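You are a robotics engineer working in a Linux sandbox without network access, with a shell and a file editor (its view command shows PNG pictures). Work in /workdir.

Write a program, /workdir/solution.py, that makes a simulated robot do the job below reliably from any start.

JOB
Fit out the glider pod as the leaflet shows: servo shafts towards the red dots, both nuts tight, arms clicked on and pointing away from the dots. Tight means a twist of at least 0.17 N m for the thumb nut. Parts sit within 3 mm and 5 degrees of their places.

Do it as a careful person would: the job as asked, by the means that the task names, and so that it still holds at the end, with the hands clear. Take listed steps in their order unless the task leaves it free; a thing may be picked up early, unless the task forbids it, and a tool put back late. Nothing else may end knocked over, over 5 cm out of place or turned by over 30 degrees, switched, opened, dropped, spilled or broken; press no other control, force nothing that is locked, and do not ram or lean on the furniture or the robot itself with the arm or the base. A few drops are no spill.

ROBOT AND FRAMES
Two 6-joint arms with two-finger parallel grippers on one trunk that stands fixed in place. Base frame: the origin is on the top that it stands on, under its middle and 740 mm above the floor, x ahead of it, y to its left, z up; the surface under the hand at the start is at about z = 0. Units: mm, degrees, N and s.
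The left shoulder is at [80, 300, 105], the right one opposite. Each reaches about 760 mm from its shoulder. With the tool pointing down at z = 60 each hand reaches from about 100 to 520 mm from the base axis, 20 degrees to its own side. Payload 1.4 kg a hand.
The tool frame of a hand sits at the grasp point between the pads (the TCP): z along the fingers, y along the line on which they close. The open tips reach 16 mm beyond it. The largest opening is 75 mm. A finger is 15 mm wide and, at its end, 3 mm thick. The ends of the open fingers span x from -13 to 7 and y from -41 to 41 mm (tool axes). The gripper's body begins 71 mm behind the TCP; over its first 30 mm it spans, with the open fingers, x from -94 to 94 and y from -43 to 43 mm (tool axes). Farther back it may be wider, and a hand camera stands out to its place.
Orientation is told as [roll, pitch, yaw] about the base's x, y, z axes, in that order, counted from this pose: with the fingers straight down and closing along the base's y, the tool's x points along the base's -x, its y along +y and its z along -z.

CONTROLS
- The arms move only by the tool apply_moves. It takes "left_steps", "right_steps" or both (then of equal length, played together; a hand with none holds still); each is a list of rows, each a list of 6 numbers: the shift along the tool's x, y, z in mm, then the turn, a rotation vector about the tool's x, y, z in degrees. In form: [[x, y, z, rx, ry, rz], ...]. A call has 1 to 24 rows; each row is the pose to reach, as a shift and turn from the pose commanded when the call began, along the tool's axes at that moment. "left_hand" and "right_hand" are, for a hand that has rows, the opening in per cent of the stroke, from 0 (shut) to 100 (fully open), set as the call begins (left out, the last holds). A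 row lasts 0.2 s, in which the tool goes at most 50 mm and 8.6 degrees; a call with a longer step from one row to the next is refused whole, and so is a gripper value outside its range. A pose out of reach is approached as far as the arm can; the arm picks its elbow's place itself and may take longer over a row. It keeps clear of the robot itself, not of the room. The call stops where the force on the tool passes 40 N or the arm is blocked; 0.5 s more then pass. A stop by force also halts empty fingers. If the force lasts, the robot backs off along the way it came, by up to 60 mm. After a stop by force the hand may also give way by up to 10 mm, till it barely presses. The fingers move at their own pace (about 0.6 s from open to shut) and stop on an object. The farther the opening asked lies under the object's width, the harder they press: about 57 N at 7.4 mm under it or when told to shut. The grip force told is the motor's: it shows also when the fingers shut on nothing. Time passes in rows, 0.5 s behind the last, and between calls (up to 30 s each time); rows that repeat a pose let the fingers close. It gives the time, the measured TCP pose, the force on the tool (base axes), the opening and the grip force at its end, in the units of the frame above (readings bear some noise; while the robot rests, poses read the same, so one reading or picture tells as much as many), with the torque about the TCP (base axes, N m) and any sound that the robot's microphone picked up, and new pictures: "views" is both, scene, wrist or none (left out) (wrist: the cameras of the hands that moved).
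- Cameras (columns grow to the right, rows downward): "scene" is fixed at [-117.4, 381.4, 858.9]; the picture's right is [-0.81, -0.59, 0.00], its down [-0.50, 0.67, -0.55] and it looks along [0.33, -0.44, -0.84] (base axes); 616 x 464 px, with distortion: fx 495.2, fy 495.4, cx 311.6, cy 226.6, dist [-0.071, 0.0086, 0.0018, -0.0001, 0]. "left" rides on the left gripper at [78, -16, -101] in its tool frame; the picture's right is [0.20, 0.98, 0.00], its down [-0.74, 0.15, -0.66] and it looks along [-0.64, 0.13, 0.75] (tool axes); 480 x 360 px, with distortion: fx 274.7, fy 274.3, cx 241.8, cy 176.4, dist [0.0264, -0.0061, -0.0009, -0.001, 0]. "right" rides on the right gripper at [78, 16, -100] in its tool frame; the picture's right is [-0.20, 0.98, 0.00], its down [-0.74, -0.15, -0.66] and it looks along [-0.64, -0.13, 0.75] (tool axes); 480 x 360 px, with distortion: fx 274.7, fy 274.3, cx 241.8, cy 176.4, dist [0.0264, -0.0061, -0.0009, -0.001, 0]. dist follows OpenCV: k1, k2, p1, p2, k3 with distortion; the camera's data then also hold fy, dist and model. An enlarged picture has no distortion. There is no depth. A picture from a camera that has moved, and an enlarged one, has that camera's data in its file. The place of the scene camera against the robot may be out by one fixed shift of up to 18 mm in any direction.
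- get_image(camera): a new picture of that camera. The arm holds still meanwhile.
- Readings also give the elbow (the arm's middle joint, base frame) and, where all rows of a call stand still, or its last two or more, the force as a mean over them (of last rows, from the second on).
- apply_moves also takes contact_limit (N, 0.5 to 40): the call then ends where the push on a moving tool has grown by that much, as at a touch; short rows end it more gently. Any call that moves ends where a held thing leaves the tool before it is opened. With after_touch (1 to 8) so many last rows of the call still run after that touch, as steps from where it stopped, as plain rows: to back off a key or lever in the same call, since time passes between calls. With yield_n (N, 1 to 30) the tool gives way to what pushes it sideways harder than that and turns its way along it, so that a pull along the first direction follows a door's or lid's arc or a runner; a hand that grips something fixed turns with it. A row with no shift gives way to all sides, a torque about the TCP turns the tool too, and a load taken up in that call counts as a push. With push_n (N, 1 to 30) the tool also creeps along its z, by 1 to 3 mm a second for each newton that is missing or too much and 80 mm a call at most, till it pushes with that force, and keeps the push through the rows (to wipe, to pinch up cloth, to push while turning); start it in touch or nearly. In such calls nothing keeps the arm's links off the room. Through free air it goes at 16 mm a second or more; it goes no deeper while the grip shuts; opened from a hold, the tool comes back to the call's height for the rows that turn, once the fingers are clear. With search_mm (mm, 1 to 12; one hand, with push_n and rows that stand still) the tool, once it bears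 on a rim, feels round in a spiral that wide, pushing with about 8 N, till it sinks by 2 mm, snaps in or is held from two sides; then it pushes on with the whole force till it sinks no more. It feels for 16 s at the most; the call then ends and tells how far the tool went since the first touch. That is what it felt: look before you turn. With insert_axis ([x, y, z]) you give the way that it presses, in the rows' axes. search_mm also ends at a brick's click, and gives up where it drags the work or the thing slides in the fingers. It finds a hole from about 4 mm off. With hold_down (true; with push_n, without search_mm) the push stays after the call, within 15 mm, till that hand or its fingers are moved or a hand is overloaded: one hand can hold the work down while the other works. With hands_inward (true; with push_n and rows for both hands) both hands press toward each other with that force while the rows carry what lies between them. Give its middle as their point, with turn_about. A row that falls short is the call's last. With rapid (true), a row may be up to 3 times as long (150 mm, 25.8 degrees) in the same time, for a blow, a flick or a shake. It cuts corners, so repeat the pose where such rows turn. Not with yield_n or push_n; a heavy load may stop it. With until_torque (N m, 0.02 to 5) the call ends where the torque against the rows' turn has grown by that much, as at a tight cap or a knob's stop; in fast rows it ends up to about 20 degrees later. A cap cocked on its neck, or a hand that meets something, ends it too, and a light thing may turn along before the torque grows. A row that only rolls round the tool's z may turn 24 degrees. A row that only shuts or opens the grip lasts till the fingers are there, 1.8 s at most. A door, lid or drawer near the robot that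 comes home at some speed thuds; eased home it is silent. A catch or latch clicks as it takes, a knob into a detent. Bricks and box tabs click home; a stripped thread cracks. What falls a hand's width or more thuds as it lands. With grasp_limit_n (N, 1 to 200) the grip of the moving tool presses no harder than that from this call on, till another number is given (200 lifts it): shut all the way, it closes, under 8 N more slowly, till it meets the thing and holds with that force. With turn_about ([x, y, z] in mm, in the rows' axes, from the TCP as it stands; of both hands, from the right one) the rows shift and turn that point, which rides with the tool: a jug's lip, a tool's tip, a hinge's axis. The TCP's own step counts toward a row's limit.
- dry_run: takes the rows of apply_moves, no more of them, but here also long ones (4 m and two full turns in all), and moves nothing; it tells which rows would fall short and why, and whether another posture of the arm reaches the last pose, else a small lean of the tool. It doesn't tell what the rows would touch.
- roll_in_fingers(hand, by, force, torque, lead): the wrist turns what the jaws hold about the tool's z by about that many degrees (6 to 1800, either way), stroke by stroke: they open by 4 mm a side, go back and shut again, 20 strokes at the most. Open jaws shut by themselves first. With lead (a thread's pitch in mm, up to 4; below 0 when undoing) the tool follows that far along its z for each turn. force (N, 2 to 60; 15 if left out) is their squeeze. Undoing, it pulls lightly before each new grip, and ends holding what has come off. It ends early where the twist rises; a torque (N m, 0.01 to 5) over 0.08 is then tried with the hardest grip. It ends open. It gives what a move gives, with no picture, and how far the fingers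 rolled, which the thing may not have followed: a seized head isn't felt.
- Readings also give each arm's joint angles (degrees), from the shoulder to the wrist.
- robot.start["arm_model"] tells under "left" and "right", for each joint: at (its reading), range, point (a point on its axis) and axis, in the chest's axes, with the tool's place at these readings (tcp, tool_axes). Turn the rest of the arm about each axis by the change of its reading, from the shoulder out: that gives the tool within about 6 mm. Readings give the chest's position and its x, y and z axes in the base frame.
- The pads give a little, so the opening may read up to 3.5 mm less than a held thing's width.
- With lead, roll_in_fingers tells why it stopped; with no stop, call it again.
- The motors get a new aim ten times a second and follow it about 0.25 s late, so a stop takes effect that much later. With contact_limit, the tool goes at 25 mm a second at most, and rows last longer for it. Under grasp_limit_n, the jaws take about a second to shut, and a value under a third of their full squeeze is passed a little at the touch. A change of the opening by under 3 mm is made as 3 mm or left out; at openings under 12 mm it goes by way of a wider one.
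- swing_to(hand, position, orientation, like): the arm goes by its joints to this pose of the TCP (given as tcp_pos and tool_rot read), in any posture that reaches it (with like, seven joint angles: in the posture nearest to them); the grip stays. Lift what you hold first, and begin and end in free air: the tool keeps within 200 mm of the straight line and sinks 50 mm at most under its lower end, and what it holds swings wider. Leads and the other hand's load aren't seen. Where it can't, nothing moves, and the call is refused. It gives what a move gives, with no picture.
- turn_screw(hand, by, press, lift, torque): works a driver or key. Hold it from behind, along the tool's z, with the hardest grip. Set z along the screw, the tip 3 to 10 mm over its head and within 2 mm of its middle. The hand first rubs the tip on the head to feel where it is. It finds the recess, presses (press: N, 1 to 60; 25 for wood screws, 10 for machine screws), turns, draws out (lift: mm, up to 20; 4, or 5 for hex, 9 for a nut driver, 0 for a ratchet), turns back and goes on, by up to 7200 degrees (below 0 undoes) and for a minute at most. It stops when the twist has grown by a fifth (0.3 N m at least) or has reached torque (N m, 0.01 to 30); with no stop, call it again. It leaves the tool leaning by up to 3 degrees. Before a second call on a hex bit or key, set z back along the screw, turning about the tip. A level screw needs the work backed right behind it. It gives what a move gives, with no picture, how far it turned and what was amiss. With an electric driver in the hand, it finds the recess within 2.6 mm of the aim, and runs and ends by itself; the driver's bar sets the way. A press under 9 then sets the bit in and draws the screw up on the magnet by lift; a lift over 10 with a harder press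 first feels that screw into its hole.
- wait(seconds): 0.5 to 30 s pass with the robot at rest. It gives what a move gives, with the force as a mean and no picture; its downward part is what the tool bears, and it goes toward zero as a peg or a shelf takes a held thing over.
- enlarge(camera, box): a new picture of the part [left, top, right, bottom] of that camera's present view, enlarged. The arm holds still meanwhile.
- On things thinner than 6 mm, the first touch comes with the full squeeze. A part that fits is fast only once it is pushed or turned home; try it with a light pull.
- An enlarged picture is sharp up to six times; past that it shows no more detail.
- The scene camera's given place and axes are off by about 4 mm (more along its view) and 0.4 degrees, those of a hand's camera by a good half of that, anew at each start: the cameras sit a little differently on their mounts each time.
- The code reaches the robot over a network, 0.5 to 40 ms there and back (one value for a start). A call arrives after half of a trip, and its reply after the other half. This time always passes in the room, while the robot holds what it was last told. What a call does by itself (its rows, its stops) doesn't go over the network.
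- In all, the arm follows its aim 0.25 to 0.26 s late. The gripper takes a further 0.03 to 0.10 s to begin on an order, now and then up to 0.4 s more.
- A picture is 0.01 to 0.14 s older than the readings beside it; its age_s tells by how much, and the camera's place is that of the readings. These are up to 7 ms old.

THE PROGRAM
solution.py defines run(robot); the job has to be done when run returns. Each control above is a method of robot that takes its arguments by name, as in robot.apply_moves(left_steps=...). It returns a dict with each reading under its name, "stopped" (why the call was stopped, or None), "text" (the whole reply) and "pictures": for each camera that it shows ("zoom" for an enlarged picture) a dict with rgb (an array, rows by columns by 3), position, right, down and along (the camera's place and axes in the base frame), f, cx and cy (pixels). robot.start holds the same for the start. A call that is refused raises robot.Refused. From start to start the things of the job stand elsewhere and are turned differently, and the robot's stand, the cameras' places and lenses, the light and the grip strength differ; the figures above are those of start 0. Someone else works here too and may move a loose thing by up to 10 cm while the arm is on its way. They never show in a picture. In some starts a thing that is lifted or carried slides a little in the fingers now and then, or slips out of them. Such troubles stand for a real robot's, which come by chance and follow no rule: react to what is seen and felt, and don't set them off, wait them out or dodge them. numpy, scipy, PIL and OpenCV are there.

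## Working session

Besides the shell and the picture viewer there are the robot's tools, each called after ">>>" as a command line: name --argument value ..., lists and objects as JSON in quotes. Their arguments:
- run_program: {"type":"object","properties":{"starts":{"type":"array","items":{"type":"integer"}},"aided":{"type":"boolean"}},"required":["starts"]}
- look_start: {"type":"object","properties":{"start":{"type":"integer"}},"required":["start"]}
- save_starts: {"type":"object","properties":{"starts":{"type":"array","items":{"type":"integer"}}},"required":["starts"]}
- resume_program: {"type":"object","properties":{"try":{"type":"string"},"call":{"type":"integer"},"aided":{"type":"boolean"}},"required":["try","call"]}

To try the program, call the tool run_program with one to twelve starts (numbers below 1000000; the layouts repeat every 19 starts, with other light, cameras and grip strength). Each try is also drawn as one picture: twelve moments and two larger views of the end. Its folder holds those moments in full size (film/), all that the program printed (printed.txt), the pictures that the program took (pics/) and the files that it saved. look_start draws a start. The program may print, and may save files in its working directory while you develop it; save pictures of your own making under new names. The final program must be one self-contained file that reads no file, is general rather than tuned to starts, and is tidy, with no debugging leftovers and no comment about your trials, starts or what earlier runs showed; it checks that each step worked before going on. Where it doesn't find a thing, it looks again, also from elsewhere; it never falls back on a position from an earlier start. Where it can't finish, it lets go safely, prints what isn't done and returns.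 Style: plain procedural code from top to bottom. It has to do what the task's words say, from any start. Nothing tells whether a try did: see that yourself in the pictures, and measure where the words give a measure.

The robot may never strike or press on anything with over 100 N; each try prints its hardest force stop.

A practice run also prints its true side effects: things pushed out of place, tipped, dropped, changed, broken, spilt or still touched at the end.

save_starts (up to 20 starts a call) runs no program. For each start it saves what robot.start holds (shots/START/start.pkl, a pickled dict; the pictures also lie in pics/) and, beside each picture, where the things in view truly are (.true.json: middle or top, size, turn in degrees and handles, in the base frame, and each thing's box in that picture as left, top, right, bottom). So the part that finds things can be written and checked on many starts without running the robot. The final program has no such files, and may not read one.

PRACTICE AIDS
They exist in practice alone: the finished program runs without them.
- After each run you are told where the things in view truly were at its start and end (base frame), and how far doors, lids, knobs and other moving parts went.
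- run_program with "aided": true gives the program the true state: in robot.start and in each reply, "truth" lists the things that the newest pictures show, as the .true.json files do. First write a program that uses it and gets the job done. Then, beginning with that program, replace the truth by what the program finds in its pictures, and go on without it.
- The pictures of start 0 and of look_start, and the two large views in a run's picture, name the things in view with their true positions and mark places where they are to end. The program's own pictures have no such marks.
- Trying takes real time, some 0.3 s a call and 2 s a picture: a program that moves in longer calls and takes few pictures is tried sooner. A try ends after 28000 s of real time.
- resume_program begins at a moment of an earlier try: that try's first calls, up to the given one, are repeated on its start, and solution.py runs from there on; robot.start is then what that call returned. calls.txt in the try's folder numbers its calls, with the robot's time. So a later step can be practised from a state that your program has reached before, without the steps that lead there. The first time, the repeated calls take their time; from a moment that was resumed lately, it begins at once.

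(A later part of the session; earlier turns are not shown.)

>>> run_program --starts '[255,256,259,260,261,262,263,264,265,266,267,268]'

```text
start 255: the program ran to its end; ended at 1315 s after 1214 calls; force stops 0; side effects: none; picture: runs/051_start255/film.png
truly, at the start (base frame, mm): standard servo middle [490.0, -164.0, 23.0], turned -151.0 degrees; standard servo middle [367.0, 82.0, 23.0], turned 112.0 degrees; standard servo middle [461.0, 178.0, 23.0], turned -161.0 degrees; clamp frame middle [414.0, -185.0, 18.0], turned -90.0 degrees; receiver battery middle [482.0, -291.0, 15.0], turned -88.0 degrees; servo arm middle [282.0, -343.0, 21.0], turned -90.0 degrees; servo arm middle [334.0, -343.0, 21.0], turned -90.0 degrees; servo arm middle [386.0, -343.0, 21.0], turned -90.0 degrees; thumb nut middle [104.0, -134.0, 7.0], turned 0.0 degrees; thumb nut middle [205.0, -477.0, 7.0], turned 158.0 degrees; trailing edge strip middle [394.0, 305.0, 18.0], turned 0.0 degrees; top spar middle [394.0, 274.0, 15.0], turned 0.0 degrees; leading edge strip middle [394.0, 336.0, 20.0], turned 0.0 degrees; top spar middle [394.0, 243.0, 15.0], turned 0.0 degrees; slotted spar middle [394.0, 367.0, 19.0], turned 0.0 degrees; slotted spar middle [394.0, 398.0, 19.0], turned 0.0 degrees
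truly, at the end (base frame, mm): standard servo middle [285.0, -55.0, 53.0], turned -90.0 degrees; standard servo middle [285.0, -145.0, 53.0], turned -90.0 degrees; standard servo middle [285.0, -100.0, 53.0], turned -90.0 degrees; clamp frame middle [286.0, -99.0, 60.0], turned -90.0 degrees; receiver battery middle [286.0, 51.0, 57.0], turned -90.0 degrees; servo arm middle [285.0, -55.0, 76.0], turned -90.0 degrees; servo arm middle [285.0, -100.0, 76.0], turned -90.0 degrees; servo arm middle [285.0, -145.0, 76.0], turned -90.0 degrees; thumb nut middle [285.0, -190.0, 69.0], turned 10.0 degrees; thumb nut middle [285.0, -10.0, 69.0], turned 167.0 degrees; leading edge strip middle [394.0, 336.0, 20.0], turned 0.0 degrees; trailing edge strip middle [394.0, 305.0, 18.0], turned 0.0 degrees; top spar middle [394.0, 274.0, 15.0], turned 0.0 degrees; top spar middle [394.0, 243.0, 15.0], turned 0.0 degrees
The pod is fitted out.

start 256: the program ran to its end; ended at 1612 s after 1254 calls; force stops 0; side effects: none; picture: runs/051_start256/film.png
truly, at the start (base frame, mm): standard servo middle [529.0, 341.0, 23.0], turned -118.0 degrees; standard servo middle [430.0, 380.0, 23.0], turned 89.0 degrees; standard servo middle [406.0, 174.0, 23.0], turned -73.0 degrees; clamp frame middle [414.0, 15.0, 18.0], turned -90.0 degrees; receiver battery middle [493.0, 171.0, 15.0], turned 129.0 degrees; servo arm middle [282.0, -143.0, 21.0], turned -90.0 degrees; servo arm middle [334.0, -143.0, 21.0], turned -90.0 degrees; servo arm middle [386.0, -143.0, 21.0], turned -90.0 degrees; thumb nut middle [352.0, -281.0, 7.0], turned 131.0 degrees; thumb nut middle [488.0, -92.0, 7.0], turned 81.0 degrees; top spar middle [394.0, 443.0, 15.0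], turned 0.0 degrees; top spar middle [394.0, 474.0, 15.0], turned 0.0 degrees; trailing edge strip middle [394.0, 505.0, 18.0], turned 0.0 degrees; leading edge strip middle [394.0, 536.0, 20.0], turned 0.0 degrees; slotted spar middle [394.0, 567.0, 19.0], turned 0.0 degrees; slotted spar middle [394.0, 598.0, 19.0], turned 0.0 degrees
truly, at the end (base frame, mm): standard servo middle [285.0, 100.0, 53.0], turned -90.0 degrees; standard servo middle [285.0, 145.0, 53.0], turned -90.0 degrees; standard servo middle [285.0, 55.0, 53.0], turned -90.0 degrees; clamp frame middle [285.0, 100.0, 60.0], turned -90.0 degrees; receiver battery middle [286.0, 252.0, 57.0], turned 90.0 degrees; servo arm middle [285.0, 145.0, 76.0], turned -91.0 degrees; servo arm middle [285.0, 100.0, 76.0], turned -89.0 degrees; servo arm middle [285.0, 55.0, 76.0], turned -90.0 degrees; thumb nut middle [285.0, 10.0, 69.0], turned 50.0 degrees; thumb nut middle [285.0, 190.0, 69.0], turned 42.0 degrees; top spar middle [394.0, 443.0, 15.0], turned 0.0 degrees; top spar middle [394.0, 474.0, 15.0], turned 0.0 degrees; trailing edge strip middle [394.0, 505.0, 18.0], turned 0.0 degrees; leading edge strip middle [394.0, 536.0, 20.0], turned 0.0 degrees; slotted spar middle [394.0, 567.0, 19.0], turned 0.0 degrees; slotted spar middle [394.0, 598.0, 19.0], turned 0.0 degrees
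The pod is fitted out.

start 259: the program ran to its end; ended at 1291 s after 1097 calls; force stops 0; side effects: none; picture: runs/051_start259/film.png
truly, at the start (base frame, mm): standard servo middle [440.0, 201.0, 23.0], turned -95.0 degrees; standard servo middle [474.0, 320.0, 23.0], turned -139.0 degrees; standard servo middle [101.0, 48.0, 23.0], turned -68.0 degrees; clamp frame middle [414.0, 15.0, 18.0], turned -90.0 degrees; receiver battery middle [492.0, -66.0, 15.0], turned 27.0 degrees; servo arm middle [282.0, -143.0, 21.0], turned -90.0 degrees; servo arm middle [334.0, -143.0, 21.0], turned -90.0 degrees; servo arm middle [386.0, -143.0, 21.0], turned -90.0 degrees; thumb nut middle [149.0, -111.0, 7.0], turned -177.0 degrees; thumb nut middle [498.0, -146.0, 7.0], turned -54.0 degrees; top spar middle [394.0, 443.0, 15.0], turned 0.0 degrees; top spar middle [394.0, 474.0, 15.0], turned 0.0 degrees; trailing edge strip middle [394.0, 505.0, 18.0], turned 0.0 degrees; leading edge strip middle [394.0, 536.0, 20.0], turned 0.0 degrees; slotted spar middle [394.0, 567.0, 19.0], turned 0.0 degrees; slotted spar middle [394.0, 598.0, 19.0], turned 0.0 degrees
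truly, at the end (base frame, mm): standard servo middle [285.0, 55.0, 53.0], turned -90.0 degrees; standard servo middle [285.0, 100.0, 53.0], turned -90.0 degrees; standard servo middle [285.0, 145.0, 53.0], turned -90.0 degrees; clamp frame middle [286.0, 99.0, 60.0], turned -90.0 degrees; receiver battery middle [286.0, 251.0, 57.0], turned 90.0 degrees; servo arm middle [285.0, 144.0, 76.0], turned -89.0 degrees; servo arm middle [285.0, 100.0, 76.0], turned -89.0 degrees; servo arm middle [285.0, 55.0, 76.0], turned -90.0 degrees; thumb nut middle [285.0, 10.0, 69.0], turned -136.0 degrees; thumb nut middle [285.0, 190.0, 69.0], turned -25.0 degrees; top spar middle [394.0, 443.0, 15.0], turned 0.0 degrees; top spar middle [394.0, 474.0, 15.0], turned 0.0 degrees; trailing edge strip middle [394.0, 505.0, 18.0], turned 0.0 degrees; leading edge strip middle [394.0, 536.0, 20.0], turned 0.0 degrees; slotted spar middle [394.0, 567.0, 19.0], turned 0.0 degrees; slotted spar middle [394.0, 598.0, 19.0], turned 0.0 degrees
The pod is fitted out.

start 260: the program ran to its end; ended at 1309 s after 1091 calls; force stops 0; side effects: none; picture: runs/051_start260/film.png
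truly, at the start (base frame, mm): standard servo middle [323.0, 294.0, 23.0], turned 1.0 degrees; standard servo middle [389.0, 197.0, 23.0], turned -15.0 degrees; clamp frame middle [414.0, -35.0, 18.0], turned -90.0 degrees; receiver battery middle [452.0, 181.0, 15.0], turned 108.0 degrees; servo arm middle [282.0, -193.0, 21.0], turned -90.0 degrees; servo arm middle [334.0, -193.0, 21.0], turned -90.0 degrees; servo arm middle [386.0, -193.0, 21.0], turned -90.0 degrees; thumb nut middle [411.0, -247.0, 15.0], turned 14.0 degrees; thumb nut middle [336.0, -123.0, 7.0], turned 151.0 degrees; top spar middle [394.0, 393.0, 15.0], turned 0.0 degrees; top spar middle [394.0, 424.0, 15.0], turned 0.0 degrees; trailing edge strip middle [394.0, 455.0, 18.0], turned 0.0 degrees; leading edge strip middle [394.0, 486.0, 20.0], turned 0.0 degrees; slotted spar middle [394.0, 517.0, 19.0], turned 0.0 degrees; slotted spar middle [394.0, 548.0, 19.0], turned 0.0 degrees; glider leaflet middle [638.0, 34.0, 133.0], turned -89.0 degrees
truly, at the end (base frame, mm): standard servo middle [285.0, 95.0, 53.0], turned -90.0 degrees; standard servo middle [285.0, 50.0, 53.0], turned -90.0 degrees; standard servo middle [285.0, 5.0, 53.0], turned -90.0 degrees; clamp frame middle [285.0, 50.0, 60.0], turned -90.0 degrees; receiver battery middle [285.0, 202.0, 57.0], turned -90.0 degrees; servo arm middle [285.0, 95.0, 76.0], turned -89.0 degrees; servo arm middle [285.0, 50.0, 76.0], turned -90.0 degrees; servo arm middle [284.0, 5.0, 76.0], turned -90.0 degrees; thumb nut middle [285.0, 140.0, 69.0], turned -154.0 degrees; thumb nut middle [285.0, -40.0, 69.0], turned -160.0 degrees; top spar middle [394.0, 393.0, 15.0], turned 0.0 degrees; top spar middle [394.0, 424.0,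 15.0], turned 0.0 degrees; trailing edge strip middle [394.0, 455.0, 18.0], turned 0.0 degrees; leading edge strip middle [394.0, 486.0, 20.0], turned 0.0 degrees; slotted spar middle [394.0, 517.0, 19.0], turned 0.0 degrees; slotted spar middle [394.0, 548.0, 19.0], turned 0.0 degrees
The pod is fitted out.

start 261: the program ran to its end; ended at 1192 s after 986 calls; force stops 1, the hardest at 40 N; side effects: none; picture: runs/051_start261/film.png
truly, at the start (base frame, mm): standard servo middle [294.0, 269.0, 23.0], turned -69.0 degrees; standard servo middle [349.0, -248.0, 23.0], turned 105.0 degrees; clamp frame middle [314.0, -85.0, 18.0], turned -90.0 degrees; receiver battery middle [405.0, 218.0, 15.0], turned 173.0 degrees; servo arm middle [182.0, -243.0, 21.0], turned -90.0 degrees; servo arm middle [234.0, -243.0, 21.0], turned -90.0 degrees; servo arm middle [286.0, -243.0, 21.0], turned -90.0 degrees; thumb nut middle [227.0, -306.0, 15.0], turned 144.0 degrees; top spar middle [294.0, 343.0, 15.0], turned 0.0 degrees; top spar middle [294.0, 374.0, 15.0], turned 0.0 degrees; trailing edge strip middle [294.0, 405.0, 18.0], turned 0.0 degrees; leading edge strip middle [294.0, 436.0, 20.0], turned 0.0 degrees; slotted spar middle [294.0, 467.0, 19.0], turned 0.0 degrees; slotted spar middle [294.0, 498.0, 19.0], turned 0.0 degrees; glider leaflet middle [538.0, -63.0, 133.0], turned -90.0 degrees; locating rod middle [401.0, 625.0, 23.0], turned -90.0 degrees
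truly, at the end (base frame, mm): standard servo middle [185.0, -45.0, 53.0], turned -90.0 degrees; standard servo middle [185.0, 45.0, 53.0], turned -90.0 degrees; standard servo middle [185.0, 0.0, 53.0], turned -90.0 degrees; clamp frame middle [185.0, 0.0, 60.0], turned -90.0 degrees; receiver battery middle [185.0, 152.0, 57.0], turned 90.0 degrees; servo arm middle [185.0, 0.0, 76.0], turned -90.0 degrees; servo arm middle [184.0, -44.0, 76.0], turned -92.0 degrees; servo arm middle [185.0, 46.0, 76.0], turned -92.0 degrees; thumb nut middle [185.0, 90.0, 69.0], turned 128.0 degrees; thumb nut middle [185.0, -90.0, 69.0], turned -129.0 degrees; top spar middle [294.0, 374.0, 15.0], turned 0.0 degrees; trailing edge strip middle [294.0, 405.0, 18.0], turned 0.0 degrees; top spar middle [294.0, 343.0, 15.0], turned 0.0 degrees; leading edge strip middle [294.0, 436.0, 20.0], turned 0.0 degrees; slotted spar middle [294.0, 467.0, 19.0], turned 0.0 degrees; slotted spar middle [294.0, 498.0, 19.0], turned 0.0 degrees
The pod is fitted out.

start 262: the program ran to its end; ended at 1151 s after 876 calls; force stops 0; side effects: none; picture: runs/051_start262/film.png
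truly, at the start (base frame, mm): standard servo middle [254.0, -94.0, 23.0], turned 7.0 degrees; standard servo middle [390.0, 26.0, 23.0], turned -77.0 degrees; standard servo middle [397.0, -142.0, 23.0], turned 43.0 degrees; clamp frame middle [314.0, -135.0, 18.0], turned -90.0 degrees; receiver battery middle [310.0, 74.0, 15.0], turned -171.0 degrees; servo arm middle [182.0, -293.0, 21.0], turned -90.0 degrees; servo arm middle [234.0, -293.0, 21.0], turned -90.0 degrees; servo arm middle [286.0, -293.0, 21.0], turned -90.0 degrees; thumb nut middle [365.0, -339.0, 7.0], turned -3.0 degrees; thumb nut middle [377.0, -219.0, 7.0], turned 94.0 degrees; top spar middle [294.0, 293.0, 15.0], turned 0.0 degrees; top spar middle [294.0, 324.0, 15.0], turned 0.0 degrees; trailing edge strip middle [294.0, 355.0, 18.0], turned 0.0 degrees; leading edge strip middle [294.0, 386.0, 20.0], turned 0.0 degrees; slotted spar middle [294.0, 417.0, 19.0], turned 0.0 degrees; slotted spar middle [294.0, 448.0, 19.0], turned 0.0 degrees
truly, at the end (base frame, mm): standard servo middle [185.0, -50.0, 53.0], turned -90.0 degrees; standard servo middle [185.0, -5.0, 53.0], turned -90.0 degrees; standard servo middle [185.0, -95.0, 53.0], turned -90.0 degrees; clamp frame middle [185.0, -49.0, 60.0], turned -90.0 degrees; receiver battery middle [185.0, 103.0, 57.0], turned 90.0 degrees; servo arm middle [185.0, -4.0, 76.0], turned -93.0 degrees; servo arm middle [184.0, -50.0, 76.0], turned -90.0 degrees; servo arm middle [184.0, -95.0, 76.0], turned -90.0 degrees; thumb nut middle [185.0, -140.0, 69.0], turned -101.0 degrees; thumb nut middle [185.0, 40.0, 69.0], turned 11.0 degrees; leading edge strip middle [294.0, 386.0, 20.0], turned 0.0 degrees; trailing edge strip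 middle [294.0, 355.0, 18.0], turned 0.0 degrees; slotted spar middle [294.0, 417.0, 19.0], turned 0.0 degrees; top spar middle [294.0, 324.0, 15.0], turned 0.0 degrees; slotted spar middle [294.0, 448.0, 19.0], turned 0.0 degrees; top spar middle [294.0, 293.0, 15.0], turned 0.0 degrees
The pod is fitted out.

start 263: the program ran to its end; ended at 1606 s after 1401 calls; force stops 0; side effects: none; picture: runs/051_start263/film.png
truly, at the start (base frame, mm): standard servo middle [435.0, 14.0, 23.0], turned -8.0 degrees; standard servo middle [508.0, 136.0, 23.0], turned -23.0 degrees; standard servo middle [380.0, 176.0, 23.0], turned -162.0 degrees; clamp frame middle [414.0, -135.0, 18.0], turned -90.0 degrees; receiver battery middle [483.0, 239.0, 15.0], turned 20.0 degrees; servo arm middle [282.0, -293.0, 21.0], turned -90.0 degrees; servo arm middle [334.0, -293.0, 21.0], turned -90.0 degrees; servo arm middle [386.0, -293.0, 21.0], turned -90.0 degrees; thumb nut middle [207.0, -399.0, 7.0], turned 122.0 degrees; thumb nut middle [467.0, -303.0, 7.0], turned 161.0 degrees; top spar middle [394.0, 293.0, 15.0], turned 0.0 degrees; top spar middle [394.0, 324.0, 15.0], turned 0.0 degrees; trailing edge strip middle [394.0, 355.0, 18.0], turned 0.0 degrees; leading edge strip middle [394.0, 386.0, 20.0], turned 0.0 degrees; slotted spar middle [394.0, 417.0, 19.0], turned 0.0 degrees; slotted spar middle [394.0, 448.0, 19.0], turned 0.0 degrees
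truly, at the end (base frame, mm): standard servo middle [285.0, -95.0, 53.0], turned -90.0 degrees; standard servo middle [285.0, -50.0, 53.0], turned -90.0 degrees; standard servo middle [285.0, -5.0, 53.0], turned -90.0 degrees; clamp frame middle [285.0, -49.0, 60.0], turned 90.0 degrees; receiver battery middle [286.0, 103.0, 57.0], turned -90.0 degrees; servo arm middle [285.0, -5.0, 76.0], turned -90.0 degrees; servo arm middle [285.0, -50.0, 76.0], turned -90.0 degrees; servo arm middle [285.0, -95.0, 76.0], turned -90.0 degrees; thumb nut middle [285.0, -140.0, 69.0], turned 69.0 degrees; thumb nut middle [285.0, 40.0, 69.0], turned -117.0 degrees; trailing edge strip middle [394.0, 355.0, 18.0], turned 0.0 degrees; leading edge strip middle [394.0, 386.0, 20.0], turned 0.0 degrees; top spar middle [394.0, 324.0, 15.0], turned 0.0 degrees; slotted spar middle [394.0, 417.0, 19.0], turned 0.0 degrees; top spar middle [394.0, 293.0, 15.0], turned 0.0 degrees; slotted spar middle [394.0, 448.0, 19.0], turned 0.0 degrees
The pod is fitted out.

start 264: the program ran to its end; ended at 1291 s after 1196 calls; force stops 0; side effects: none; picture: runs/051_start264/film.png
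truly, at the start (base frame, mm): standard servo middle [256.0, 293.0, 23.0], turned 45.0 degrees; standard servo middle [258.0, 108.0, 23.0], turned 21.0 degrees; standard servo middle [320.0, 121.0, 23.0], turned -161.0 degrees; clamp frame middle [314.0, -85.0, 18.0], turned -90.0 degrees; receiver battery middle [290.0, 211.0, 15.0], turned -170.0 degrees; servo arm middle [234.0, -243.0, 21.0], turned -90.0 degrees; servo arm middle [286.0, -243.0, 21.0], turned -90.0 degrees; thumb nut middle [121.0, -199.0, 7.0], turned -40.0 degrees; thumb nut middle [129.0, -355.0, 7.0], turned 127.0 degrees; top spar middle [294.0, 343.0, 15.0], turned 0.0 degrees; top spar middle [294.0, 374.0, 15.0], turned 0.0 degrees; trailing edge strip middle [294.0, 405.0, 18.0], turned 0.0 degrees; leading edge strip middle [294.0, 436.0, 20.0], turned 0.0 degrees; slotted spar middle [294.0, 467.0, 19.0], turned 0.0 degrees; slotted spar middle [294.0, 498.0, 19.0], turned 0.0 degrees; glider leaflet middle [527.0, 70.0, 133.0], turned -96.0 degrees
truly, at the end (base frame, mm): standard servo middle [185.0, 0.0, 53.0], turned -90.0 degrees; standard servo middle [185.0, 45.0, 53.0], turned -90.0 degrees; standard servo middle [185.0, -45.0, 53.0], turned -90.0 degrees; clamp frame middle [185.0, 0.0, 60.0], turned -90.0 degrees; receiver battery middle [185.0, 152.0, 57.0], turned 90.0 degrees; servo arm middle [185.0, 0.0, 76.0], turned -90.0 degrees; servo arm middle [185.0, -44.0, 76.0], turned -91.0 degrees; servo arm middle [185.0, 46.0, 76.0], turned -91.0 degrees; thumb nut middle [185.0, -90.0, 69.0], turned -34.0 degrees; thumb nut middle [185.0, 90.0, 69.0], turned -144.0 degrees; top spar middle [294.0, 374.0, 15.0], turned 0.0 degrees; trailing edge strip middle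 [294.0, 405.0, 18.0], turned 0.0 degrees; top spar middle [294.0, 343.0, 15.0], turned 0.0 degrees; leading edge strip middle [294.0, 436.0, 20.0], turned 0.0 degrees; slotted spar middle [294.0, 467.0, 19.0], turned 0.0 degrees; slotted spar middle [294.0, 498.0, 19.0], turned 0.0 degrees
The pod is fitted out.

start 265: the program ran to its end; ended at 1265 s after 1311 calls; force stops 0; side effects: none; picture: runs/051_start265/film.png
truly, at the start (base frame, mm): standard servo middle [479.0, 274.0, 23.0], turned -33.0 degrees; standard servo middle [448.0, 53.0, 23.0], turned 102.0 degrees; standard servo middle [348.0, 233.0, 23.0], turned -174.0 degrees; clamp frame middle [414.0, -85.0, 18.0], turned -90.0 degrees; receiver battery middle [494.0, -7.0, 15.0], turned -125.0 degrees; servo arm middle [282.0, -243.0, 21.0], turned -90.0 degrees; servo arm middle [334.0, -243.0, 21.0], turned -90.0 degrees; servo arm middle [386.0, -243.0, 21.0], turned -90.0 degrees; thumb nut middle [206.0, -199.0, 7.0], turned 34.0 degrees; thumb nut middle [268.0, -281.0, 15.0], turned -109.0 degrees; top spar middle [394.0, 343.0, 15.0], turned 0.0 degrees; top spar middle [394.0, 374.0, 15.0], turned 0.0 degrees; trailing edge strip middle [394.0, 405.0, 18.0], turned 0.0 degrees; leading edge strip middle [394.0, 436.0, 20.0], turned 0.0 degrees; slotted spar middle [394.0, 467.0, 19.0], turned 0.0 degrees; slotted spar middle [394.0, 498.0, 19.0], turned 0.0 degrees
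truly, at the end (base frame, mm): standard servo middle [285.0, -45.0, 53.0], turned -90.0 degrees; standard servo middle [285.0, 45.0, 53.0], turned -90.0 degrees; standard servo middle [285.0, 0.0, 53.0], turned -90.0 degrees; clamp frame middle [286.0, 0.0, 60.0], turned -90.0 degrees; receiver battery middle [285.0, 152.0, 57.0], turned -90.0 degrees; servo arm middle [285.0, 46.0, 76.0], turned -91.0 degrees; servo arm middle [285.0, 0.0, 76.0], turned -89.0 degrees; servo arm middle [285.0, -45.0, 76.0], turned -91.0 degrees; thumb nut middle [285.0, -90.0, 69.0], turned -94.0 degrees; thumb nut middle [285.0, 90.0, 69.0], turned 14.0 degrees; trailing edge strip middle [394.0, 405.0, 18.0], turned 0.0 degrees; top spar middle [394.0, 374.0, 15.0], turned 0.0 degrees; top spar middle [394.0, 343.0, 15.0], turned 0.0 degrees; leading edge strip middle [394.0, 436.0, 20.0], turned 0.0 degrees; slotted spar middle [394.0, 467.0, 19.0], turned 0.0 degrees; slotted spar middle [394.0, 498.0, 19.0], turned 0.0 degrees
The pod is fitted out.

start 266: the program ran to its end; ended at 1239 s after 1026 calls; force stops 0; side effects: none; picture: runs/051_start266/film.png
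truly, at the start (base frame, mm): standard servo middle [398.0, -132.0, 23.0], turned -71.0 degrees; standard servo middle [329.0, 180.0, 23.0], turned -80.0 degrees; standard servo middle [324.0, 120.0, 23.0], turned 137.0 degrees; clamp frame middle [314.0, -85.0, 18.0], turned -90.0 degrees; receiver battery middle [245.0, 281.0, 15.0], turned -135.0 degrees; servo arm middle [182.0, -243.0, 21.0], turned -90.0 degrees; servo arm middle [234.0, -243.0, 21.0], turned -90.0 degrees; servo arm middle [286.0, -243.0, 21.0], turned -90.0 degrees; thumb nut middle [404.0, -300.0, 7.0], turned 134.0 degrees; thumb nut middle [226.0, -365.0, 7.0], turned -72.0 degrees; top spar middle [294.0, 343.0, 15.0], turned 0.0 degrees; top spar middle [294.0, 374.0, 15.0], turned 0.0 degrees; trailing edge strip middle [294.0, 405.0, 18.0], turned 0.0 degrees; leading edge strip middle [294.0, 436.0, 20.0], turned 0.0 degrees; slotted spar middle [294.0, 467.0, 19.0], turned 0.0 degrees; slotted spar middle [294.0, 498.0, 19.0], turned 0.0 degrees
truly, at the end (base frame, mm): standard servo middle [185.0, 45.0, 53.0], turned -90.0 degrees; standard servo middle [185.0, -45.0, 53.0], turned -90.0 degrees; standard servo middle [185.0, 0.0, 53.0], turned -90.0 degrees; clamp frame middle [185.0, 1.0, 60.0], turned -90.0 degrees; receiver battery middle [185.0, 153.0, 57.0], turned 90.0 degrees; servo arm middle [184.0, -45.0, 76.0], turned -91.0 degrees; servo arm middle [184.0, 45.0, 76.0], turned -90.0 degrees; servo arm middle [185.0, 0.0, 76.0], turned -89.0 degrees; thumb nut middle [185.0, 90.0, 69.0], turned -147.0 degrees; thumb nut middle [185.0, -90.0, 69.0], turned -124.0 degrees; top spar middle [294.0, 374.0, 15.0], turned 0.0 degrees; trailing edge strip middle [294.0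, 405.0, 18.0], turned 0.0 degrees; top spar middle [294.0, 343.0, 15.0], turned 0.0 degrees; leading edge strip middle [294.0, 436.0, 20.0], turned 0.0 degrees; slotted spar middle [294.0, 467.0, 19.0], turned 0.0 degrees; slotted spar middle [294.0, 498.0, 19.0], turned 0.0 degrees
The pod is fitted out.

start 267: the program ran to its end; ended at 1367 s after 1241 calls; force stops 0; side effects: none; picture: runs/051_start267/film.png
truly, at the start (base frame, mm): standard servo middle [464.0, 234.0, 23.0], turned 32.0 degrees; standard servo middle [395.0, 51.0, 23.0], turned -107.0 degrees; standard servo middle [419.0, 136.0, 23.0], turned -106.0 degrees; clamp frame middle [414.0, -85.0, 18.0], turned -90.0 degrees; receiver battery middle [397.0, 225.0, 15.0], turned 45.0 degrees; servo arm middle [282.0, -243.0, 21.0], turned -90.0 degrees; servo arm middle [334.0, -243.0, 21.0], turned -90.0 degrees; servo arm middle [386.0, -243.0, 21.0], turned -90.0 degrees; thumb nut middle [483.0, -55.0, 7.0], turned 13.0 degrees; thumb nut middle [243.0, -318.0, 7.0], turned -38.0 degrees; top spar middle [394.0, 343.0, 15.0], turned 0.0 degrees; top spar middle [394.0, 374.0, 15.0], turned 0.0 degrees; trailing edge strip middle [394.0, 405.0, 18.0], turned 0.0 degrees; leading edge strip middle [394.0, 436.0, 20.0], turned 0.0 degrees; slotted spar middle [394.0, 467.0, 19.0], turned 0.0 degrees; slotted spar middle [394.0, 498.0, 19.0], turned 0.0 degrees
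truly, at the end (base frame, mm): standard servo middle [285.0, 45.0, 53.0], turned -90.0 degrees; standard servo middle [285.0, 0.0, 53.0], turned -90.0 degrees; standard servo middle [285.0, -45.0, 53.0], turned -90.0 degrees; clamp frame middle [286.0, 0.0, 60.0], turned 90.0 degrees; receiver battery middle [285.0, 152.0, 57.0], turned -90.0 degrees; servo arm middle [285.0, 45.0, 76.0], turned -90.0 degrees; servo arm middle [285.0, 0.0, 76.0], turned -90.0 degrees; servo arm middle [285.0, -45.0, 76.0], turned -89.0 degrees; thumb nut middle [285.0, 90.0, 69.0], turned 6.0 degrees; thumb nut middle [285.0, -90.0, 69.0], turned 47.0 degrees; top spar middle [394.0, 374.0, 15.0], turned 0.0 degrees; trailing edge strip middle [394.0, 405.0, 18.0], turned 0.0 degrees; top spar middle [394.0, 343.0, 15.0], turned 0.0 degrees; leading edge strip middle [394.0, 436.0, 20.0], turned 0.0 degrees; slotted spar middle [394.0, 467.0, 19.0], turned 0.0 degrees; slotted spar middle [394.0, 498.0, 19.0], turned 0.0 degrees
The pod is fitted out.

start 268: the program ran to its end; ended at 1262 s after 1030 calls; force stops 0; side effects: none; picture: runs/051_start268/film.png
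truly, at the start (base frame, mm): standard servo middle [388.0, 82.0, 23.0], turned 47.0 degrees; standard servo middle [341.0, -197.0, 23.0], turned -41.0 degrees; clamp frame middle [414.0, -85.0, 18.0], turned -90.0 degrees; receiver battery middle [511.0, 268.0, 15.0], turned -158.0 degrees; servo arm middle [282.0, -243.0, 21.0], turned -90.0 degrees; servo arm middle [334.0, -243.0, 21.0], turned -90.0 degrees; servo arm middle [386.0, -243.0, 21.0], turned -90.0 degrees; thumb nut middle [191.0, -229.0, 7.0], turned 152.0 degrees; thumb nut middle [472.0, -175.0, 7.0], turned -85.0 degrees; top spar middle [394.0, 343.0, 15.0], turned 0.0 degrees; top spar middle [394.0, 374.0, 15.0], turned 0.0 degrees; trailing edge strip middle [394.0, 405.0, 18.0], turned 0.0 degrees; leading edge strip middle [394.0, 436.0, 20.0], turned 0.0 degrees; slotted spar middle [394.0, 467.0, 19.0], turned 0.0 degrees; slotted spar middle [394.0, 498.0, 19.0], turned 0.0 degrees; wing joiner rod middle [467.0, 625.0, 24.0], turned -90.0 degrees
truly, at the end (base frame, mm): standard servo middle [285.0, 45.0, 53.0], turned -90.0 degrees; standard servo middle [285.0, 0.0, 53.0], turned -90.0 degrees; standard servo middle [285.0, -45.0, 53.0], turned -90.0 degrees; clamp frame middle [285.0, 0.0, 60.0], turned -90.0 degrees; receiver battery middle [285.0, 153.0, 57.0], turned 90.0 degrees; servo arm middle [285.0, 45.0, 76.0], turned -89.0 degrees; servo arm middle [284.0, 0.0, 76.0], turned -89.0 degrees; servo arm middle [285.0, -45.0, 76.0], turned -91.0 degrees; thumb nut middle [285.0, -90.0, 69.0], turned 74.0 degrees; thumb nut middle [285.0, 90.0, 69.0], turned -48.0 degrees; top spar middle [394.0, 374.0, 15.0], turned 0.0 degrees; top spar middle [394.0, 343.0, 15.0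], turned 0.0 degrees; trailing edge strip middle [394.0, 405.0, 18.0], turned 0.0 degrees; leading edge strip middle [394.0, 436.0, 20.0], turned 0.0 degrees; slotted spar middle [394.0, 467.0, 19.0], turned 0.0 degrees; slotted spar middle [394.0, 498.0, 19.0], turned 0.0 degrees
The pod is fitted out.
```

View /workdir/runs/051_start261/film.png

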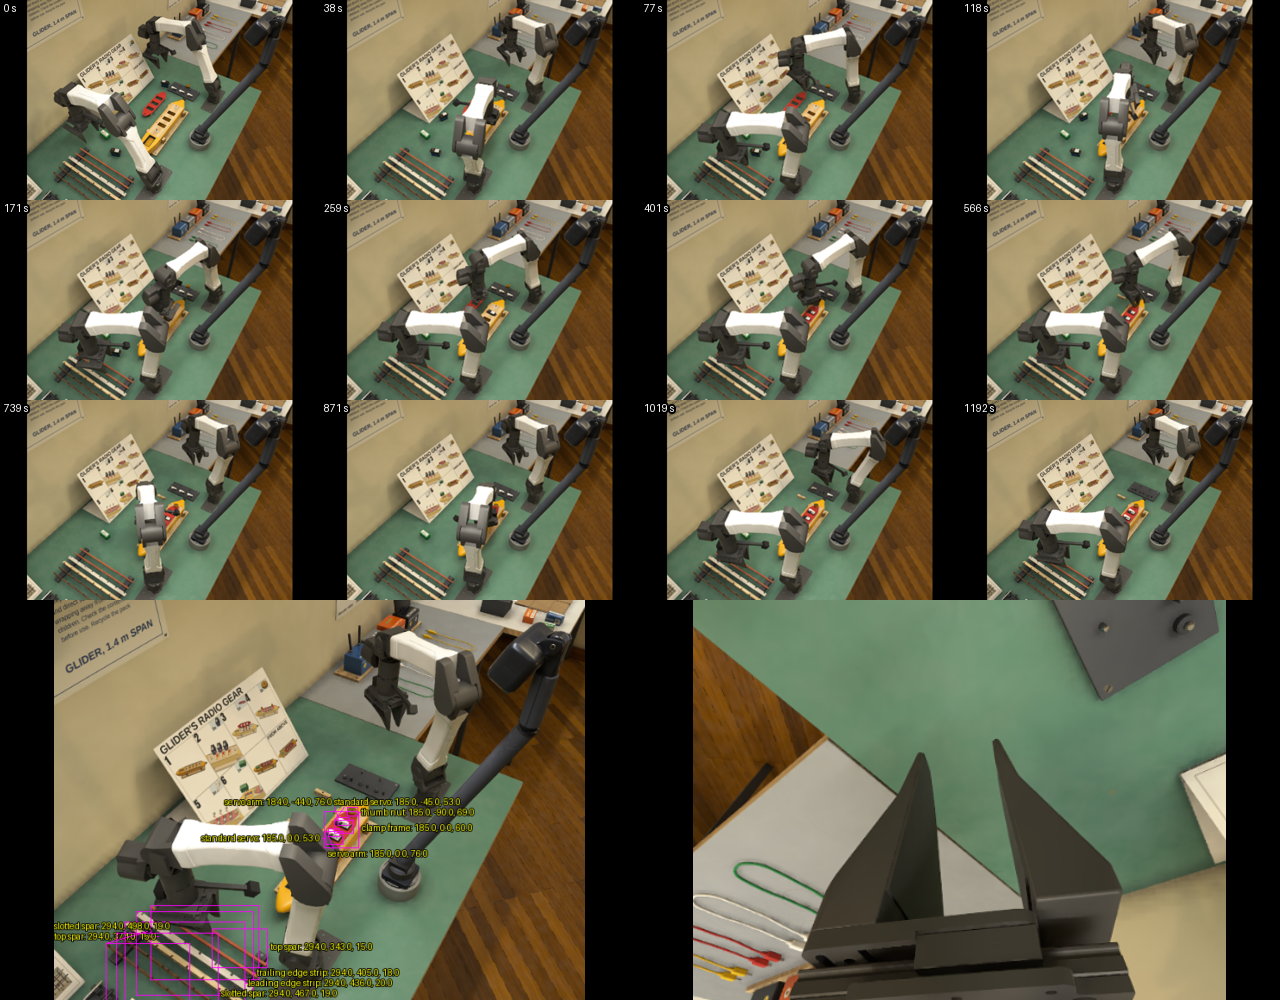

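```bash
cd /workdir; ls runs/051_start261 | head -20; for d in runs/051_*; do echo $d; grep -n -i "stop\|thud\|left the tool\|crack" $d/calls.txt | cut -c1-260 | head -8; done; head -5 runs/051_start261/calls.txt | cut -c1-300
```

```text
calls.txt
film
film.png
pics
printed.txt
solution.py
runs/051_start255
runs/051_start256
runs/051_start259
runs/051_start260
runs/051_start261
runs/051_start262
runs/051_start263
runs/051_start264
runs/051_start265
runs/051_start266
runs/051_start267
runs/051_start268
1 1.6 s apply_moves
2 2.6 s wait
3 2.6 s get_image
4 2.6 s enlarge
5 6.3 s apply_moves
```

```bash
cd /workdir && ./dev.sh && cat src/x_dev.py src/x_exp.py | cut -c1-220
```

```text
2038 solution.py
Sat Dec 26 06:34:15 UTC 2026


import pickle,time,sys,os
np.set_printoptions(precision=2,suppress=True,linewidth=200)
VIEWS=[];NCALL=[0];LAST={};FITS=[]
def say(*a): print(*[('%.2f'%x if isinstance(x,float) else x) for x in a],file=LOG,flush=True)
LOG=open('log.txt','w')
class Spy:
    def __init__(s,r): s.r=r;s.start=r.start;s.Refused=r.Refused
    def __getattr__(s,n):
        def f(**k):
            NCALL[0]+=1;rep=getattr(s.r,n)(**k)
            if 'truth' in rep and rep['truth']: LAST['truth']=rep['truth']
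            if 't' in rep: LAST['reply']={a:b for a,b in rep.items() if a!='pictures'}
            extra=[l for l in rep['text'].split('\n') if not l.strip().startswith(('t:','left_','right_','chest','left joints allow','right joints allow','stops so far')) and l.strip()] if 't' in rep else []
            if rep.get('stopped') or extra: say('  #%d'%NCALL[0],n,'STOP' if rep.get('stopped') else '',rep.get('stopped') or '',' | '.join(extra)[:500])
            return rep
        return f
_look=look
def look(*a,**k):
    v=_look(*a,**k);VIEWS.append([SimpleNamespace(**{**vars(x),'rgb':None,'channels':None,'hand':x.hand.name,'hidden':cv2.imencode('.png',x.hidden.astype(np.uint8))[1]}) for x in v])
    for x in v: x.index=len(VIEWS)-1
    return v
_fit=fit
def fit(views,outline,guess,spread,reach,solids=(),pivot=np.eye(4)):
    f=_fit(views,outline,guess,spread,reach,solids,pivot);who=sys._getframe(1).f_code.co_name
    if who=='<listcomp>': who=sys._getframe(2).f_code.co_name
    if who not in('spot','<genexpr>'):
        say('    v%d'%views[0].index,who,'sh',float(f.share),f.hits,as_step(inv(guess@pivot)@f.pose@pivot))
        FITS.append(dict(view=views[0].index,who=who,cams=[v.camera for v in views],outline=outline,guess=guess,spread=spread,reach=reach,solids=list(solids),pivot=pivot,pose=f.pose))
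    return f
def dump(job):
    r=job.robot;job.robot=None;pickle.dump((VIEWS,FITS,job),open('views.pkl','wb'));job.robot=r
def checkpoint(job,*more):
    r=job.robot;job.robot=None;pickle.dump((job,more),open('ck_%d.pkl'%NCALL[0],'wb'));job.robot=r;say('CK',NCALL[0])
def restore(robot,run,call):
    job,more=pickle.load(open('/workdir/runs/%s/ck_%d.pkl'%(run,call),'rb'));job.robot=Spy(robot);NCALL[0]=call
    if 'left_tcp_pos' in robot.start: [take_readings(h,robot.start) for h in job.hands]
    return (job,*more)
def state(hand,tag='',goal=None):
    r=LAST['reply'];h=hand.name
    say('  #%d'%NCALL[0],tag,'' if goal is None else as_step(inv(goal)@true_tool(hand)@(hand.held.in_hand if hand.held else np.eye(4))),'F',np.array(r[h+'_ft_force']),'M',np.array(r[h+'_moment']),'w',r[h+'_gripper_width'
def truth(name):
    for t in LAST.get('truth',[]):
        if name in t['name']: say('     truth',t['name'],t['centre'],t['yaw'],t['tilt'],t['foot_top_z'])
def spy(name,after):
    f=globals()[name]
    def g(*a,**k):
        r=f(*a,**k);after(r,*a,**k);return r
    globals()[name]=g
spy('twist',lambda r,job,hand,turn: say('    twist',turn,r,hand.width))
spy('choose',lambda w,job,kind,goal: say('WAY #%d'%NCALL[0],kind,w.hand.name,w.grip.width,w.grip.lean,{'fit':True,'stop':False,'drag':'drag'}[w.aim],'o%d'%w.grip.opening,w.thing.pose[:3,3],float(yaw_of(w.thing.pose)),'' 
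spy('pick',lambda r,job,w: state(w.hand,'pick %s'%r))
spy('line_up',lambda r,job,h,p: state(h,'lined %s'%r,p))
spy('push',lambda r,job,h,f,**k: state(h,'push %s %s'%(f,k or ''),LAST.get('goal',np.eye(4))))
spy('enter',lambda r,job,w: state(w.hand,'enter %s'%r,w.pose))
spy('screw_down',lambda r,job,w: say('  screw',r))
spy('click_on',lambda r,job,w: state(w.hand,'click %s'%r,LAST['goal']))
spy('tighten_again',lambda r,job,w: say('  again',r))
_stand=stand
def stand(job,hand,rows,opening=None,**k):
    z=true_tool(hand)[2,3];r=_stand(job,hand,rows,opening,**k);fr=sys._getframe(1)
    if fr.f_code.co_name=='grasp' and opening==0: say('    shut dz',float(z-fr.f_locals['tool'][2,3]),as_step(inv(fr.f_locals['tool'])@true_tool(hand))[:3],hand.width)
    return r
spy('come_near',lambda r,job,h,tool,g: state(h,'near %s %s'%(r,h.joints),raised(tool,g.over)))
_glide=glide
def glide(job,hand,target,*a,**k):
    r=_glide(job,hand,target,*a,**k)
    if sys._getframe(1).f_code.co_name=='grasp' and norm(true_tool(hand)[:3,3]-target[:3,3])>3: state(hand,'  off %s'%hand.joints,target)
    return r
spy('in_place',lambda r,job,h,t,g: say('  in_place',r,as_step(inv(g)@t.pose)))
spy('survey',lambda r,job,h,*a: say('  survey',h.name))
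spy('take_stock',lambda r,job: (say('stock',[(t.kind+'?'*(t.state=='doubtful'),*np.round(t.pose[:2,3]).astype(int).tolist()) for t in job.things]),checkpoint(job)))
spy('fit_part',lambda r,job,k,g: (job.__dict__.setdefault('done',[]).append(r),checkpoint(job)))
_install=install
def install(job,way): LAST['goal']=way.pose;return _install(job,way)
_new_job=new_job
def new_job(robot):
    if RESUME:
        job=restore(robot,*RESUME)[0];job.heard=[]
    else: job=_new_job(Spy(robot))
    LAST['job']=job;return job
_take_stock=take_stock
def take_stock(job):
    if not RESUME: _take_stock(job)
_fit_part=fit_part
def fit_part(job,kind,goal):
    for w in getattr(job,'done',[]):
        if w.thing.kind==kind and apart(w.pose,goal)<15: return w
    return _fit_part(job,kind,goal)
_tighten_again=tighten_again
def tighten_again(job,way): return any(w.thing.kind=='arm' for w in getattr(job,'done',[])) or _tighten_again(job,way)
_run=run
def run(robot):
    try: _run(robot)
    except Exception:
        import traceback;say(traceback.format_exc());print('CRASH',traceback.format_exc()[-300:])
    finally: dump(LAST['job']);say('END',NCALL[0])

spy('low_route',lambda p,job,h,end: say('  low', None if p is None else ' '.join('%d'%carried(posed(h,j),hand_points(h.width,h.held))[:,2].min() for j in p)))
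spy('look_around',lambda r,job,h,p: (say('  around',[(t.kind+'?'*(t.state=='doubtful')+'~'*bool(t.lie),*np.round(t.pose[:3,3]).astype(int).tolist()) for t in job.things if t.state!='fitted']),checkpoint(job)))

_passable=passable
def passable(job,hand,path):
    r=_passable(job,hand,path)
    if not r and sys._getframe(1).f_code.co_name=='low_route': say('  impassable')
    return r
def lie_text(one): return '%s sh %.2f at %s'%('up' if one.lie is None else tuple(int(x) for x in one.lie.turn),one.share,one.pose[:3,3].round())
_lie_at=lie_at
def lie_at(views,kind,point):
    one=_lie_at(views,kind,point);LAST['lie']=lie_text(one);say('    lie',sys._getframe(1).f_code.co_name,len(views),kind,LAST['lie']);return one
_find_tumbled=find_tumbled
def find_tumbled(view,thing):
    p=thing.pose;r=_find_tumbled(view,thing);say('    tumbled v%d'%view.index,r,thing.pose[:3,3]-p[:3,3]);return r
spy('put_down',lambda r,job,w,p: state(w.hand,'put %s at %s'%(r,p[:3,3].round())))
spy('drag',lambda r,job,w: state(w.hand,'dragged to %s'%w.pose[:3,3].round()))
```

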